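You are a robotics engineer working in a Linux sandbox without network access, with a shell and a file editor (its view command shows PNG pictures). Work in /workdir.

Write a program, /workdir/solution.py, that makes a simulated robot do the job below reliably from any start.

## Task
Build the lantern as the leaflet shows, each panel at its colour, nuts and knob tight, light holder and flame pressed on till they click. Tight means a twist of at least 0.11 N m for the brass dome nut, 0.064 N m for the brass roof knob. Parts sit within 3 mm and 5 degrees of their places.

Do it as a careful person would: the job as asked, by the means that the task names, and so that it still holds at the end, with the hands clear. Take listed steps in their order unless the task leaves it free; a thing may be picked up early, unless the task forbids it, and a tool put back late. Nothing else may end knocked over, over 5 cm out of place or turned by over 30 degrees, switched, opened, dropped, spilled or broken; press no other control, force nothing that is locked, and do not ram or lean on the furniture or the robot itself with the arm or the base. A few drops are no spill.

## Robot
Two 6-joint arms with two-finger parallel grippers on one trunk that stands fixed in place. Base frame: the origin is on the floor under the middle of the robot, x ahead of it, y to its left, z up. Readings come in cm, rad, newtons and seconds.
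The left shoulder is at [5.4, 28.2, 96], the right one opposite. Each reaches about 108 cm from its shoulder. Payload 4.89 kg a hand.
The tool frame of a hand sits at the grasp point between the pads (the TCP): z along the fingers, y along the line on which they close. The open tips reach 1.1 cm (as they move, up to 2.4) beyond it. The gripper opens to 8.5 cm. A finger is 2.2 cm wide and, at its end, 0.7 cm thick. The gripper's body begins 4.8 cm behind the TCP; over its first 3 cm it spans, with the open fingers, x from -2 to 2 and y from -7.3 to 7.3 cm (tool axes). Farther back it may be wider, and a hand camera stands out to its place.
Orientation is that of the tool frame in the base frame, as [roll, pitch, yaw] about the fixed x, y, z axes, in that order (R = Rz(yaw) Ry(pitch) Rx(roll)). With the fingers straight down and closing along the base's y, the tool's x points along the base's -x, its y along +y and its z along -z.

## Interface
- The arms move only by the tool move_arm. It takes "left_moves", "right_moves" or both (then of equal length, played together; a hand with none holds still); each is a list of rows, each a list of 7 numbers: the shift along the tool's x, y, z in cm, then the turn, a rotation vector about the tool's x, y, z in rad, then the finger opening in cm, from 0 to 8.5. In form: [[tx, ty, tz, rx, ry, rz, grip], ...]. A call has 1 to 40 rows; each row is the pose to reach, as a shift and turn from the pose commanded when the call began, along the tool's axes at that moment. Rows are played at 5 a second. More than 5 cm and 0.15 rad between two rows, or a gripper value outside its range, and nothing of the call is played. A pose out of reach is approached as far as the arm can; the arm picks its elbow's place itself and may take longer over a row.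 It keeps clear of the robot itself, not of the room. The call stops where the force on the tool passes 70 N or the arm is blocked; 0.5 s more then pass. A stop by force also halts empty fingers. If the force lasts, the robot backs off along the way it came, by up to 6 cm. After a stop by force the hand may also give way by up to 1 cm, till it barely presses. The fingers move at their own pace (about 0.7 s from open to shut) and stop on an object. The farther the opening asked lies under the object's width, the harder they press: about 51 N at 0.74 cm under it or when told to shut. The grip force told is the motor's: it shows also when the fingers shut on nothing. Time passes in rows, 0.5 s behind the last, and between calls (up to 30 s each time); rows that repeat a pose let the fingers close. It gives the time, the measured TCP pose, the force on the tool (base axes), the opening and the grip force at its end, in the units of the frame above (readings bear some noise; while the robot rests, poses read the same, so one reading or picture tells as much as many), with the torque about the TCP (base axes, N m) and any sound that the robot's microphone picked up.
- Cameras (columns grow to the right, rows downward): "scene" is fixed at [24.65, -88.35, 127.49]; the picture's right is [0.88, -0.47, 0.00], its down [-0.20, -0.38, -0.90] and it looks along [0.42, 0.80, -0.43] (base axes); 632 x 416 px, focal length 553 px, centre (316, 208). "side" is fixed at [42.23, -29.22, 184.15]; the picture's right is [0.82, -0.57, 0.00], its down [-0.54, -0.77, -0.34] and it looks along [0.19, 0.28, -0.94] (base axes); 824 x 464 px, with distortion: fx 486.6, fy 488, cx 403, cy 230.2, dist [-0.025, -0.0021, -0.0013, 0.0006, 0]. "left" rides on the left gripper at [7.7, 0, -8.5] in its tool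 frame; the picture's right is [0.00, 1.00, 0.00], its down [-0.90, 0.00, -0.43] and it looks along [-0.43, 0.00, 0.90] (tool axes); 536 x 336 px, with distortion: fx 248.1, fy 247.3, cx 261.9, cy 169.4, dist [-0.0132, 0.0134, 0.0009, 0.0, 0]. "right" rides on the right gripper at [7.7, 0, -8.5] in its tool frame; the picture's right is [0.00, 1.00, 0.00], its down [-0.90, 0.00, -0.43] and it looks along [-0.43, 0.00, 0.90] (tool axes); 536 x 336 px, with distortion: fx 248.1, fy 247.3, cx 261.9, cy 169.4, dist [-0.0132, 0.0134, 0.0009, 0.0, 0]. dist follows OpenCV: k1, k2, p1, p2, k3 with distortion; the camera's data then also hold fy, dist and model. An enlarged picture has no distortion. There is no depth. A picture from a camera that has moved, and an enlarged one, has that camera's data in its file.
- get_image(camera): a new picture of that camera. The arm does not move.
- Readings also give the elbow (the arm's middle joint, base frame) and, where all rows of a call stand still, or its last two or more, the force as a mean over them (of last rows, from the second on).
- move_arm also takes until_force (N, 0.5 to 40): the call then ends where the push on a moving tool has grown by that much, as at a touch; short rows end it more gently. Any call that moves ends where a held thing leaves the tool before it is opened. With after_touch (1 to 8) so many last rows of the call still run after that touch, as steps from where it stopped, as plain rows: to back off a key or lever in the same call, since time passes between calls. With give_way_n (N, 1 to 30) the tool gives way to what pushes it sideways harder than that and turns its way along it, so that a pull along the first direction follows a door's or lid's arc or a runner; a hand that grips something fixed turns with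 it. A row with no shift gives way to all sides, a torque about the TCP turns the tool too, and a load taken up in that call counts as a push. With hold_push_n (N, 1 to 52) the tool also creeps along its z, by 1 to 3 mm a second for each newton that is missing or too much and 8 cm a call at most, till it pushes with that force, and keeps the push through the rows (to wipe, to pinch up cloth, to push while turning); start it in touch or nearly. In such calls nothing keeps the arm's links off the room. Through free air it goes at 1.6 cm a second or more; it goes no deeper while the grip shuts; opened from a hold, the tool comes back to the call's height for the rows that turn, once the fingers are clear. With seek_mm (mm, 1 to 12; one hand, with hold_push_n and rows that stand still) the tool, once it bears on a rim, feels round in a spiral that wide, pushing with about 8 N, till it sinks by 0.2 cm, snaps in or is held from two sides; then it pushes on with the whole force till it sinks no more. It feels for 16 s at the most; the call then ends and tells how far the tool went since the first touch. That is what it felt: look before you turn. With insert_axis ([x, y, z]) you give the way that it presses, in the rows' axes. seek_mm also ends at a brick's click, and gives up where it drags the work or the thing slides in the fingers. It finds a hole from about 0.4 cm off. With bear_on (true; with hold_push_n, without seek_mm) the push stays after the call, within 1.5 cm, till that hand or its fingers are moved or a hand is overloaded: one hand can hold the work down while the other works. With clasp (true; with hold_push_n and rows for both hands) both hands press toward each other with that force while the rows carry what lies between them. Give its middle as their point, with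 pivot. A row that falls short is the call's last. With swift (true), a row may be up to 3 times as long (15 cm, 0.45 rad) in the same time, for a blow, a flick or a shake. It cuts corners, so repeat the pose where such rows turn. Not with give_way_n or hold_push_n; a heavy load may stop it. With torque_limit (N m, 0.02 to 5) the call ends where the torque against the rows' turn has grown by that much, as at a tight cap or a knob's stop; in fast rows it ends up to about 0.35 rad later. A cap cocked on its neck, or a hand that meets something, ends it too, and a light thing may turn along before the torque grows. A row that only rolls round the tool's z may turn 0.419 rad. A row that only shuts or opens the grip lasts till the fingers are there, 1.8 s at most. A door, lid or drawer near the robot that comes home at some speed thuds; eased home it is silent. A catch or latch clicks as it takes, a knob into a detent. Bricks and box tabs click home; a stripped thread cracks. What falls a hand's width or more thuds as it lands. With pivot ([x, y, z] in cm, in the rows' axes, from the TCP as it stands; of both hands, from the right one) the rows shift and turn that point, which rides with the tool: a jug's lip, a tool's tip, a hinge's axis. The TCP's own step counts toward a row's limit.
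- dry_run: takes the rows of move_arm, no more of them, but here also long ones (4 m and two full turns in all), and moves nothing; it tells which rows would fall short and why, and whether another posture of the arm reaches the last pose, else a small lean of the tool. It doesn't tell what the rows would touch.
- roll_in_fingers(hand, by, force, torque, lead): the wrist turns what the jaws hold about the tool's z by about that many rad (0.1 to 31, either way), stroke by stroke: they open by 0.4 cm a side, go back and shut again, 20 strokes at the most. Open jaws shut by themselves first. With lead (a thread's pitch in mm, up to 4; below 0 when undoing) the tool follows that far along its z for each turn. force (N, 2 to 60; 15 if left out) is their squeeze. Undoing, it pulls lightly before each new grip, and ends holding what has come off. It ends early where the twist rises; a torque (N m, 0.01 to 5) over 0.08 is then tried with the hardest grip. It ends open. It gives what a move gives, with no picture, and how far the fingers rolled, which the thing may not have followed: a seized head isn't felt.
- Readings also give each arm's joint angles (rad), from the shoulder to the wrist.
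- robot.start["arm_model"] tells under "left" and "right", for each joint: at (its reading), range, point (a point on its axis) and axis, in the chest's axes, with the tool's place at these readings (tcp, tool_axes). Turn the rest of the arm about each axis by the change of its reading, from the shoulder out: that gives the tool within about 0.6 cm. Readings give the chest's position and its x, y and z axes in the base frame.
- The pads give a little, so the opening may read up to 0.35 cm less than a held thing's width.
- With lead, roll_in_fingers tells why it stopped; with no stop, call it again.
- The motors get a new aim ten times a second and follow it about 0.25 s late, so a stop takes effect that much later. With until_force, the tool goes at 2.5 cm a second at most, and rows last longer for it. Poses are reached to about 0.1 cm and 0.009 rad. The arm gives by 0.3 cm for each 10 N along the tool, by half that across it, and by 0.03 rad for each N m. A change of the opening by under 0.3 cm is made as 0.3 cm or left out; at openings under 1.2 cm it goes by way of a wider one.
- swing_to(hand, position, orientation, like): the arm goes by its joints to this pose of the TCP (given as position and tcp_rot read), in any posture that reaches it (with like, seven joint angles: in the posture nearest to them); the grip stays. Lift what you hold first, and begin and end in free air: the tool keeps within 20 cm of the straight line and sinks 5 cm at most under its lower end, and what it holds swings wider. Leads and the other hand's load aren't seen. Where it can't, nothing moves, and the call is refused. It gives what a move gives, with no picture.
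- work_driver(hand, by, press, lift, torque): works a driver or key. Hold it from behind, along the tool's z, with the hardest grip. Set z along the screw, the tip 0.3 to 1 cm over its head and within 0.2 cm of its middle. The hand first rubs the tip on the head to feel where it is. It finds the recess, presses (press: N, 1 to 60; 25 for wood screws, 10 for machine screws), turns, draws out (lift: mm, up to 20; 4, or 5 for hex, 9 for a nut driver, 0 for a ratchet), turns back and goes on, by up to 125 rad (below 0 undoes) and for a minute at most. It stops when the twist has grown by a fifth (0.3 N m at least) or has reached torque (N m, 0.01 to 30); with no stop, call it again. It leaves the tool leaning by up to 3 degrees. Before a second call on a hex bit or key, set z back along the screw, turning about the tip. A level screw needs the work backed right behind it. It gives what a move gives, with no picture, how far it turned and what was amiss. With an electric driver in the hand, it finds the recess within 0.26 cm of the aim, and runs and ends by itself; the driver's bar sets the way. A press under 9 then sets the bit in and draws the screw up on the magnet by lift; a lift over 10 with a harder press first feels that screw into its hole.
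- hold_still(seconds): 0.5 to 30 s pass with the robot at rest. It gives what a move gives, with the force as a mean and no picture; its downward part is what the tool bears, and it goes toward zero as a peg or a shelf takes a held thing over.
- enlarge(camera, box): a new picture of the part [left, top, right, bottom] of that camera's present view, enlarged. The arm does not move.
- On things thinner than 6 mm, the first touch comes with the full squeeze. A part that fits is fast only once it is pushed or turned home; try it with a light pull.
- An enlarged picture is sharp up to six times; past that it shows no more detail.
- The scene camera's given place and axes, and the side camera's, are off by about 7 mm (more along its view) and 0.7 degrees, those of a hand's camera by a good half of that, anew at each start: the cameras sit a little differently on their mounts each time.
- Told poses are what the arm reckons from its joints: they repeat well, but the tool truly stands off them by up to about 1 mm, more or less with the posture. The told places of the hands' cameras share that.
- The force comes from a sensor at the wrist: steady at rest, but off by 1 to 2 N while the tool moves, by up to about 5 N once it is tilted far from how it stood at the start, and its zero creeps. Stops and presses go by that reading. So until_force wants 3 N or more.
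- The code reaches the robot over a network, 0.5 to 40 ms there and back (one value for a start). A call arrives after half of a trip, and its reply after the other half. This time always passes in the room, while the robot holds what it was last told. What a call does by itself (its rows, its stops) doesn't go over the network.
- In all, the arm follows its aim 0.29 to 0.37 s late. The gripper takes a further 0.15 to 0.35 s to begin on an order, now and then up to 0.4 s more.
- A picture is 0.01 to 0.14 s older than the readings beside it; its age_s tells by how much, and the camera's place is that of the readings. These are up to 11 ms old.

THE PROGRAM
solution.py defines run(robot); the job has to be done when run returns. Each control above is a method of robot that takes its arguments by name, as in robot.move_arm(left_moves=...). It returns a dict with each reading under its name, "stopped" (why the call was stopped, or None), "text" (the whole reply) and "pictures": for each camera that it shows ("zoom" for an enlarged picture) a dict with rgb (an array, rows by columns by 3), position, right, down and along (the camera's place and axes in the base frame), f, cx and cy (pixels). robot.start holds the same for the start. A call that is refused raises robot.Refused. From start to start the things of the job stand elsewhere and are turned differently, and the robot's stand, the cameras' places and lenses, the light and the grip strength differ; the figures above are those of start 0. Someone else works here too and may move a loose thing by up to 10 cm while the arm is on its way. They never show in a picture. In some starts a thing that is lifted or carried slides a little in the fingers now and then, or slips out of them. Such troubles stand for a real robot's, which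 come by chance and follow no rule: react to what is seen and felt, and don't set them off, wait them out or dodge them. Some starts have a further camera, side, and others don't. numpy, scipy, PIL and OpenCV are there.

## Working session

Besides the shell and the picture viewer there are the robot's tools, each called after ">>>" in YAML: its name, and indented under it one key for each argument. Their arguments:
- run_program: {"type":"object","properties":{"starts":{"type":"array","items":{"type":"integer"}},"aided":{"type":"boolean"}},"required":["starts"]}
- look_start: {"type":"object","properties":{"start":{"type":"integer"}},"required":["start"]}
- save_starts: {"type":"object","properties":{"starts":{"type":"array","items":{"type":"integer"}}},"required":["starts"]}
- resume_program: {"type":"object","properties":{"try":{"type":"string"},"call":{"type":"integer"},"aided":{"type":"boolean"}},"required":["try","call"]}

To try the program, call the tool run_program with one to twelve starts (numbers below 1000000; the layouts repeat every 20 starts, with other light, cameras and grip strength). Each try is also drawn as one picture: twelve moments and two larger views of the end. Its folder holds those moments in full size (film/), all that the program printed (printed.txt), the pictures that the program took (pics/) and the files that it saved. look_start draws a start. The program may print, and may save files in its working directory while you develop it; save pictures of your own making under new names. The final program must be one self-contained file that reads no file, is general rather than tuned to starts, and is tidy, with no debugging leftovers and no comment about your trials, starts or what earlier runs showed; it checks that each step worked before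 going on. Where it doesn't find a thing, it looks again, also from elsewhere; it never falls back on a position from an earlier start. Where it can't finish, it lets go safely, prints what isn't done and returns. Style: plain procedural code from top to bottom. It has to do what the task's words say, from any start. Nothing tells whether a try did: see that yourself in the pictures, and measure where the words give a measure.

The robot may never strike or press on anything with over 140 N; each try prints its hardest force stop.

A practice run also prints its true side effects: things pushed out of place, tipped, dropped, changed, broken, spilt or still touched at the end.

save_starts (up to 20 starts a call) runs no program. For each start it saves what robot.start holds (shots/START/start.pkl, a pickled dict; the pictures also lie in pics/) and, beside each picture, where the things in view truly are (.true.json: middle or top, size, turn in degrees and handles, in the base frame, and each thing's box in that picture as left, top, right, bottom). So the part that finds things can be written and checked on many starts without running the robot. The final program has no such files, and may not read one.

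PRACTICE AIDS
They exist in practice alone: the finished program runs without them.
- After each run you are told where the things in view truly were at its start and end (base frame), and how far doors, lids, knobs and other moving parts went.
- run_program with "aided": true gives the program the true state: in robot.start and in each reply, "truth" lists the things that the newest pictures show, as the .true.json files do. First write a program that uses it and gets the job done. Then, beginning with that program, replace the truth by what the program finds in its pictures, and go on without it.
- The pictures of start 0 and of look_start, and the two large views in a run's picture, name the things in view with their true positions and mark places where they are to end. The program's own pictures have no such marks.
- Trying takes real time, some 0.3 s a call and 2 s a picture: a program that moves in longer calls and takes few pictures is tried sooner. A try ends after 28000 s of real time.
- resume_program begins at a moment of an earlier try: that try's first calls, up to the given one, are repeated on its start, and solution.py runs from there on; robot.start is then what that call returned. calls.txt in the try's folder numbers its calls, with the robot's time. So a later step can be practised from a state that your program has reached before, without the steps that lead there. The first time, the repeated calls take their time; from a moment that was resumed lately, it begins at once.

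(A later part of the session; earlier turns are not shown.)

```bash
cd /workdir && cat src/handle.py
```

```text
# ---------------------------------------------------------------- getting about

HAND = [((-1.9, -4.5, -4.0), (1.9, 4.5, -1.3)), ((-2.0, -7.3, -10.0), (2.0, 7.3, -4.0)), ((-5.4, -3.0, -11.7), (0, 3.0, -8.0)),
        ((0, -2.0, -11.3), (9.5, 2.0, -8.0)), ((-5.0, -5.0, -30.0), (5.0, 5.0, -10.0))]     # boxes in tool axes


def at_height(T, z):
    return raised(T, z - T[2, 3])


def within_reach(hand, T):
    """T with the fingers tipped away from the shoulder as far as it takes to get there."""
    axis = np.cross(level(bearing(T[:3, 3] - S['shoulder', hand])), UP)
    tipped = [shifted(T, np.r_[0, 0, 0, a * axis]) for a in np.arange(0, 0.8, 0.05)]
    return next((M for M in tipped if posture(hand, M)[0] > 0.6), T)


def safe_height(hand, T):
    """The TCP height at which the hand, turned like T, and its load pass over everything."""
    hang = 2.4
    if S['held', hand]:
        kind, H = S['held', hand]
        hang = max(hang, T[2, 3] - apply(T @ H, corners_of(kind))[:, 2].min())
    return S['skyline'] + 1.3 + hang


def above(hand, T):
    return within_reach(hand, at_height(T, max(T[2, 3], safe_height(hand, T))))


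def rise(hand):
    top = above(hand, S['aim', hand])
    if top[2, 3] > S['aim', hand][2, 3] + 0.2:
        go(hand, top)


def travel(hand, T, grip=None):
    """Up, across and down to T."""
    rise(hand)
    top = above(hand, T)
    go(hand, top, grip=grip)
    if top[2, 3] > T[2, 3] + 0.01:
        go(hand, T)


def park(hand):
    travel(hand, down((52, 38 if hand == 'left' else -48, 108)))


def lower(hand, distance, limit=4.0, step=0.3):
    """Goes straight down until something is felt. Returns how much of the distance is left."""
    goal = S['aim', hand][2, 3] - distance
    while S['aim', hand][2, 3] > goal + 0.01:
        start = S['aim', hand]
        n = int(np.ceil((start[2, 3] - goal) / step))
        if play(hand, [at_height(start, z) for z in np.linspace(start[2, 3], goal, n + 1)[1:41]], until_force=limit)['stopped']:
            break
    return tcp(hand)[2, 3] - goal


def settle(hand, T, tolerance=0.025):
    """Works off what the hand is left beside T, to the side."""
    for _ in range(6):
        miss = (T[:3, 3] - tcp(hand)[:3, 3]) * (1, 1, 0)
        if norm(miss) < tolerance:
            break
        there = frame(miss) @ S['aim', hand]
        play(hand, [raised(there, 0.2), there])


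def ease(hand):
    """Lifts the hand until it no longer presses."""
    for _ in range(4):
        if force(hand)[2] > 2.5:
            play(hand, [raised(S['aim', hand], 0.03 * force(hand)[2])] * 2)
    S['aim', hand] = frame(tcp(hand)[:3, 3], S['aim', hand][:3, :3])


def set_fingers(hand, width):
    S['grip', hand] = width
    play(hand, [S['aim', hand]] * 3)


def let_go(hand, spare=1.2):
    set_fingers(hand, min(8.5, opening(hand) + spare))
    S['held', hand] = None


def tall_things():
    """Points on what the hand's body has to stay clear of."""
    heights = np.arange(0, S['skyline'] - TABLE, 1.0)
    points = [apply(S['base'], [c + z * UP for c in CORNERS for z in heights])]
    points += [apply(S['base'], piece) for piece in S['built']]
    points.append(np.array([S['leaflet'] + (z / 2, y, z) for y in range(-22, 23, 2) for z in range(0, 28, 2)]))
    if 'roof' in S['loose']:
        points.append(apply(S['loose']['roof'], corners_of('roof')))
    return np.concatenate(points)


def hand_room(G, points):
    q = apply(inv(G), points)
    return min(np.linalg.norm(np.maximum(0, np.maximum(low - q, q - high)), axis=1).min() for low, high in HAND)


# ---------------------------------------------------------------- looking for things

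LOOSE, FIRM = (0.6, 0.6, 0.5, 0.06, 0.06, 0.25), (0.3, 0.3, 0.15, 0.01, 0.01, 0.03)        # expected errors of a pose


def size_of(kind):
    return norm(np.ptp(corners_of(kind), axis=0)) / 2


def look_twice(hand, over, sights, yaw=0.0):
    """Close views of the (point, radius) sights from above this place, at two turns of the wrist that end at yaw."""
    poses = [down(over, a) for a in (yaw - np.sign(wrap(yaw - 0.3)) * QUARTER, yaw)]
    views = []
    for T in poses:
        travel(hand, above(hand, T))
        views += [look(hand, point, radius) for point, radius in sights]
    return views


def lookouts(hand):
    """Tool poses from which a hand's camera surveys its side of the table."""
    x, y = S['leaflet'][:2] - (14.5, 0) if 'leaflet' in S else (76, -12)
    if hand == 'left':
        places = [(x - 13, y + 32, 110), (x - 20, y + 22, 110), (x - 4, y + 34, 104), (x - 18, y + 44, 108), (x - 12, y + 6, 106)]
    elif 'leaflet' in S:
        places = [(x - 8, y - 27, 104), (x - 17, y - 36, 106), (x + 2, y - 32, 100), (x - 14, y - 6, 106), (x - 12, y + 16, 104)]
    else:
        places = [(62, -14, 110), (72, -20, 104), (58, -30, 112), (62, 0, 108)]
    return [within_reach(hand, down(p)) for p in places]


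def is_loose(kind, T):
    """False for what belongs to the lantern already, and for the drawings on the leaflet behind it."""
    if kind == 'base':
        return True
    p = middle(kind, T)
    on_leaflet = p[0] > S['leaflet'][0] - 1.5 and abs(p[1] - S['leaflet'][1]) < 24
    return not on_leaflet and np.abs(apply(inv(S['base']), p)[:2]).max() > 7.5


def examine(hand, kind, guess):
    """Measures a part from close by. Returns its pose and the views, or None if it is not there."""
    p = middle(kind, guess)
    views = look_twice(hand, p, [(p, size_of(kind) + 2.2)])
    floor = p * (1, 1, 0) + apply(guess, corners_of(kind))[:, 2].min() * UP
    found = []
    for rests in ([T for T in rests_at(kind, floor) if (T[2, 2] > 0.5) == upright] for upright in (True, False)):
        matches = match(views[-1], kind, rests, 1.8) if rests else []
        if matches:
            found.append(measure(kind, max(matches, key=lambda m: m[0])[1], views, LOOSE, (0.8, 0.6, 0.4, 0.25, 0.15, 0.08, 0.05)))
    share, T = max(found, key=lambda f: f[0], default=(0, None))
    return (T, views) if share > 0.5 else None


def spot(hand, kind):
    """Yields likely places of a loose part, looking from one place after another."""
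    for least in (0.55, 0.35):
        for T in lookouts(hand):
            travel(hand, T, grip=None if S['held', hand] else 8.5)
            view = look(hand)
            S.setdefault(('grey', hand), table_grey([view]))
            found = [(score, P) for score, P in detect(view, kind, T[:3, 3] + (8, 0, 0), 30) if is_loose(kind, P)
                     and norm((middle(kind, P) - S['shoulder', hand])[:2]) < 98]
            yield from [P for score, P in found if score > least][:3]


def locate(hand, kind):
    for guess in spot(hand, kind):
        result = examine(hand, kind, guess)
        if result:
            return result
    raise Trouble('the %s is not to be found' % kind)


def calibrate(hand, kind):
    """Finds how the hand's camera really sits, from views of one part all round. Returns that part's pose."""
    for guess in spot(hand, kind):
        target = middle(kind, guess)
        ahead = bearing(target - S['shoulder', hand])
        views = []
        for yaw, lean in ((1.5, 0), (1.2, 0.4), (0, 0.45), (-1.2, 0.4), (-1.5, 0), (0, 0)):
            T = down(target, ahead + yaw, lean)
            T[:3, 3] -= T[:3, 2] * (safe_height(hand, T) + 0.5 - target[2]) / np.cos(lean)
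            travel(hand, within_reach(hand, T))
            views.append(look(hand, target, size_of(kind) + 0.5))
        floor = guess[2, 3] * UP + target * (1, 1, 0)
        matches = match(views[-1], kind, [T for T in rests_at(kind, floor) if T[2, 2] > 0.5], 2.0)
        start = max(matches, key=lambda m: m[0], default=(0, guess))[1]
        x, share = fit(MODELS[kind], lambda x, view: inv(view['told'] @ shifted(np.eye(4), x)) @ shifted(start, np.r_[x[6:9], 0, 0, x[9]]),
                       [0.4] * 3 + [0.01] * 3 + [1.0, 1.0, 0.3, 0.15], views, (1.4, 1.2, 1.0, 0.8, 0.6, 0.4, 0.25, 0.15, 0.1, 0.06))
        if share > 0.5:
            S['fix', hand] = shifted(np.eye(4), x)
            return shifted(start, np.r_[x[6:9], 0, 0, x[9]])
    raise Trouble('the %s is not to be found' % kind)


# ---------------------------------------------------------------- taking things

# Where a standing part is gripped: its width there, and the height of the fingertips over its foot.
GRIPS = {'holder': (4.5, 0.3), 'light': (3.8, 1.2), 'flame': (1.28, 0.3), 'post': (2.2, 9.0), 'frame': (3.81, -0.2),
         'nut': (1.75, 0.3), 'roof': (2.36, 2.9), 'knob': (2.2, 1.3), **dict.fromkeys(SIDES, (0.3, 9.2))}
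# Where a part on its side is gripped: how far from its foot, and the lean of the fingers.
SIDE_GRIPS = {'flame': (1.1, 0.26), 'nut': (1.1, 0.26), 'knob': (1.7, 0.26)}


def tips_at(p, yaw, lean, width):
    """The tool pose that puts the middle of the fingertips at p."""
    return down(p, yaw, lean) @ frame((0, 0, -tip_reach(width)))


def ways_to_grip(kind, T):
    width, height = GRIPS[kind]
    if T[2, 2] < 0.5:
        along, lean = SIDE_GRIPS[kind]
        p = apply(T, along * UP)
        p[2] = apply(T, corners_of(kind))[:, 2].min() + 0.12 + 1.1 * np.sin(lean)
        return [(tips_at(p, bearing(-T[:3, 2]) + a, lean, width), abs(a) * 3) for a in (0, 0.1, -0.1, 0.2, -0.2)]
    yaw, p = bearing(T[:3, 0]), apply(T, height * UP)
    if kind == 'frame':
        ways = [(p + 5.1 * level(yaw + a), yaw + a + b) for a in SIDES.values() for b in (QUARTER, -QUARTER)]
    else:
        ways = [(p, yaw + a) for a in (SIDES.values() if kind in ('post', 'roof') else np.arange(24) * np.pi / 12)]
    return [(tips_at(q, a, 0, width), 0.05 * abs(wrap(a))) for q, a in ways]


def choose_grip(hand, kind, T, views):
    """The grip with the most room for the fingers and the hand. Returns its tool pose and the opening to come with."""
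    width, tall = GRIPS[kind][0], tall_things()
    ways = [(G, cost) for G, cost in ways_to_grip(kind, T) if reachable(hand, G, raised(G, 3)) and hand_room(G, tall) > 0.6]
    if not ways:
        raise Trouble('the %s lies where the hand cannot take it' % kind)
    tips = apply(ways[0][0], (0, 0, 2.3))
    rooms = [room(view, middle(kind, T) * (1, 1, 0) + (tips[2] + 0.3) * UP, size_of(kind) + 3, (kind, T)) for view in views]
    options = []
    for G, cost in ways:
        for spare in (1.4, 0.7):
            prints = apply(G, [(x, side * (width + spare + y) / 2, 2.3) for x in (-1.1, -0.4, 0.4, 1.1) for y in (0, 1.4) for side in (1, -1)])
            clear = np.mean([min(0.7, distance(prints).min()) for distance in rooms])
            options.append((clear + 0.4 * spare - cost, G, width + spare))
    return max(options, key=lambda option: option[0])[1:]


def take(hand, kind, T, views):
    """Grips a part that was just measured, and lifts it a little."""
    G, width = choose_grip(hand, kind, T, views)
    rest = 0.8 + apply(T, corners_of(kind))[:, 2].max() - apply(G, (1.1, 0, 2.4))[2]
    travel(hand, raised(G, rest), grip=width)
    sight = [look(hand, apply(G, (0, 0, 2)), min(size_of(kind), 5) + 1)]
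    share, now = measure(kind, T, sight, FIRM)
    if share < 0.4 or norm(now[:3, 3] - T[:3, 3]) > 0.4:
        raise Trouble('the %s is no longer where it was seen' % kind)
    now = measure(kind, now, views + sight * 2, FIRM, (0.2, 0.15, 0.08, 0.05))[1]
    T, G = now, frame(middle(kind, now) - middle(kind, T)) @ G
    go(hand, raised(G, rest))
    settle(hand, raised(G, rest), 0.05)
    deeper = 0.35 if T[2, 2] < 0.5 else 0.0                 # a part on its side is gripped just over the top it lies on
    if lower(hand, rest + deeper, 3.0, 0.2) > deeper + 0.3:
        raise Trouble('something is in the way of the fingers at the %s' % kind)
    if deeper:
        go(hand, raised(S['aim', hand], 0.08))
    set_fingers(hand, GRIPS[kind][0] - 0.12 if kind == 'light' else 0.0)          # the tea light's shell is thin
    if abs(opening(hand) - GRIPS[kind][0] + 0.1) > 0.35:
        raise Trouble('the fingers did not close on the %s' % kind)
    H = inv(tcp(hand)) @ T
    H[1, 3] -= apply(inv(tcp(hand)), G[:3, 3])[1]
    S['held', hand] = kind, H
    S['loose'].pop(kind, None)
    go(hand, raised(S['aim', hand], 1.5))


def check_hold(hand):
    """Measures how the load sits in the fingers now."""
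    kind, H = S['held', hand]
    if opening(hand) < GRIPS[kind][0] - 0.5:
        S['held', hand] = None
        raise Trouble('the %s slipped out of the fingers' % kind)
    view = look(hand, middle(kind, tcp(hand) @ H), size_of(kind) + 0.6, past_load=False)
    pivot = frame((0, 0, 1.2))

    def slid(x):
        return shifted(pivot, x) @ inv(pivot) @ H

    def place(x, view):
        return inv(eye(view)) @ view['tool'] @ slid(x)

    x, share = fit(MODELS[kind], place, (0.06, 0.04, 0.04, 0.005, 0.02, 0.02), [view], (0.2, 0.15, 0.08, 0.05))
    if share < 0.7:
        tries = [fit(MODELS[kind], place, (0.3, 0.04, 0.5, 0.005, 0.15, 0.02), [view], (0.6, 0.4, 0.25, 0.15, 0.08, 0.05), (0, 0, z, 0, a, 0))
                 for z in (0, 0.6) for a in (0, 0.12, -0.12)]
        x, share = max(tries + [(x, share + 0.15)], key=lambda t: t[1])
    if share < 0.3:
        raise Trouble('the %s does not sit in the fingers as it should' % kind)
    S['held', hand] = kind, slid(x)
    return slid(x)


def free_place(hand, kind, lean):
    """A tool pose in which the load stands on a bare piece of top, where the right hand can take it from above."""
    H, tall = S['held', hand][1], tall_things()
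    for lookout in lookouts(hand) if hand == 'right' else lookouts(hand)[::-1]:
        travel(hand, lookout)
        centre = lookout[:3, 3] * (1, 1, 0) + (0, 0, TRAY)
        distance = room(look(hand), centre, 24)
        spots = ground(centre, 16, 1.0, TRAY).reshape(-1, 3)
        spots, clear = spots[distance(spots) > 2.8], distance(spots)[distance(spots) > 2.8]
        options = []
        for yaw in np.pi + np.r_[0.5:1.6:0.2, -0.5:-1.6:-0.2] if lean else [0.0]:
            G = down((0, 0, 0), yaw, lean)
            G[:3, 3] -= apply(G @ H, (0, 0, 0))
            under = [distance(spots + d * level(yaw)) - r for d, r in ((3.5, 3.0), (12.5, 3.2))] if lean else []
            options += [(c, frame(p) @ G, p) for p, c in zip(spots, np.min([clear - 2.8, np.full(len(spots), 1.5)] + under, 0)) if c > 0]
        for _, G, p in sorted(options, key=lambda option: 0.03 * norm(option[2] - centre) - option[0])[:600]:
            again = down(p + 11 * UP)
            if reachable(hand, G, raised(G, 12), spare=1.0) and reachable('right', again, spare=2.5) and \
                    min(hand_room(G, tall) - 1.5, np.linalg.norm((tall - p)[:, :2], axis=1).min() - 6) > 0:
                return G
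    raise Trouble('there is no free place to stand the %s' % kind)


def stand(hand, kind):
    """Stands the load on a free place, upright. Returns where."""
    H = check_hold(hand)
    lean = max(-1.05, -np.arccos(np.clip(-H[2, 2], -1, 1))) if H[2, 2] > -0.9 else 0.0
    G = free_place(hand, kind, lean)
    travel(hand, raised(G, 1.2))
    check_hold(hand)
    if lower(hand, 2.4, 3.0, 0.2) < 0.1:
        raise Trouble('there is nothing under the %s' % kind)
    place = (tcp(hand) @ H)[:3, 3]
    let_go(hand)
    go(hand, raised(S['aim', hand] @ frame((0, 0, -3.5)), 0.5))
    return frame(place)


def fetch(kind):
    """Gets a part into the right hand, upright."""
    if S['held', 'right']:
        return
    T, views = locate('right', kind)
    if T[2, 2] < 0.5:
        take('right', kind, T, views)
        T, views = examine('right', kind, stand('right', kind)) or (None, None)
        if T is None or T[2, 2] < 0.5:
            raise Trouble('the %s did not stay standing' % kind)
    take('right', kind, T, views)
```

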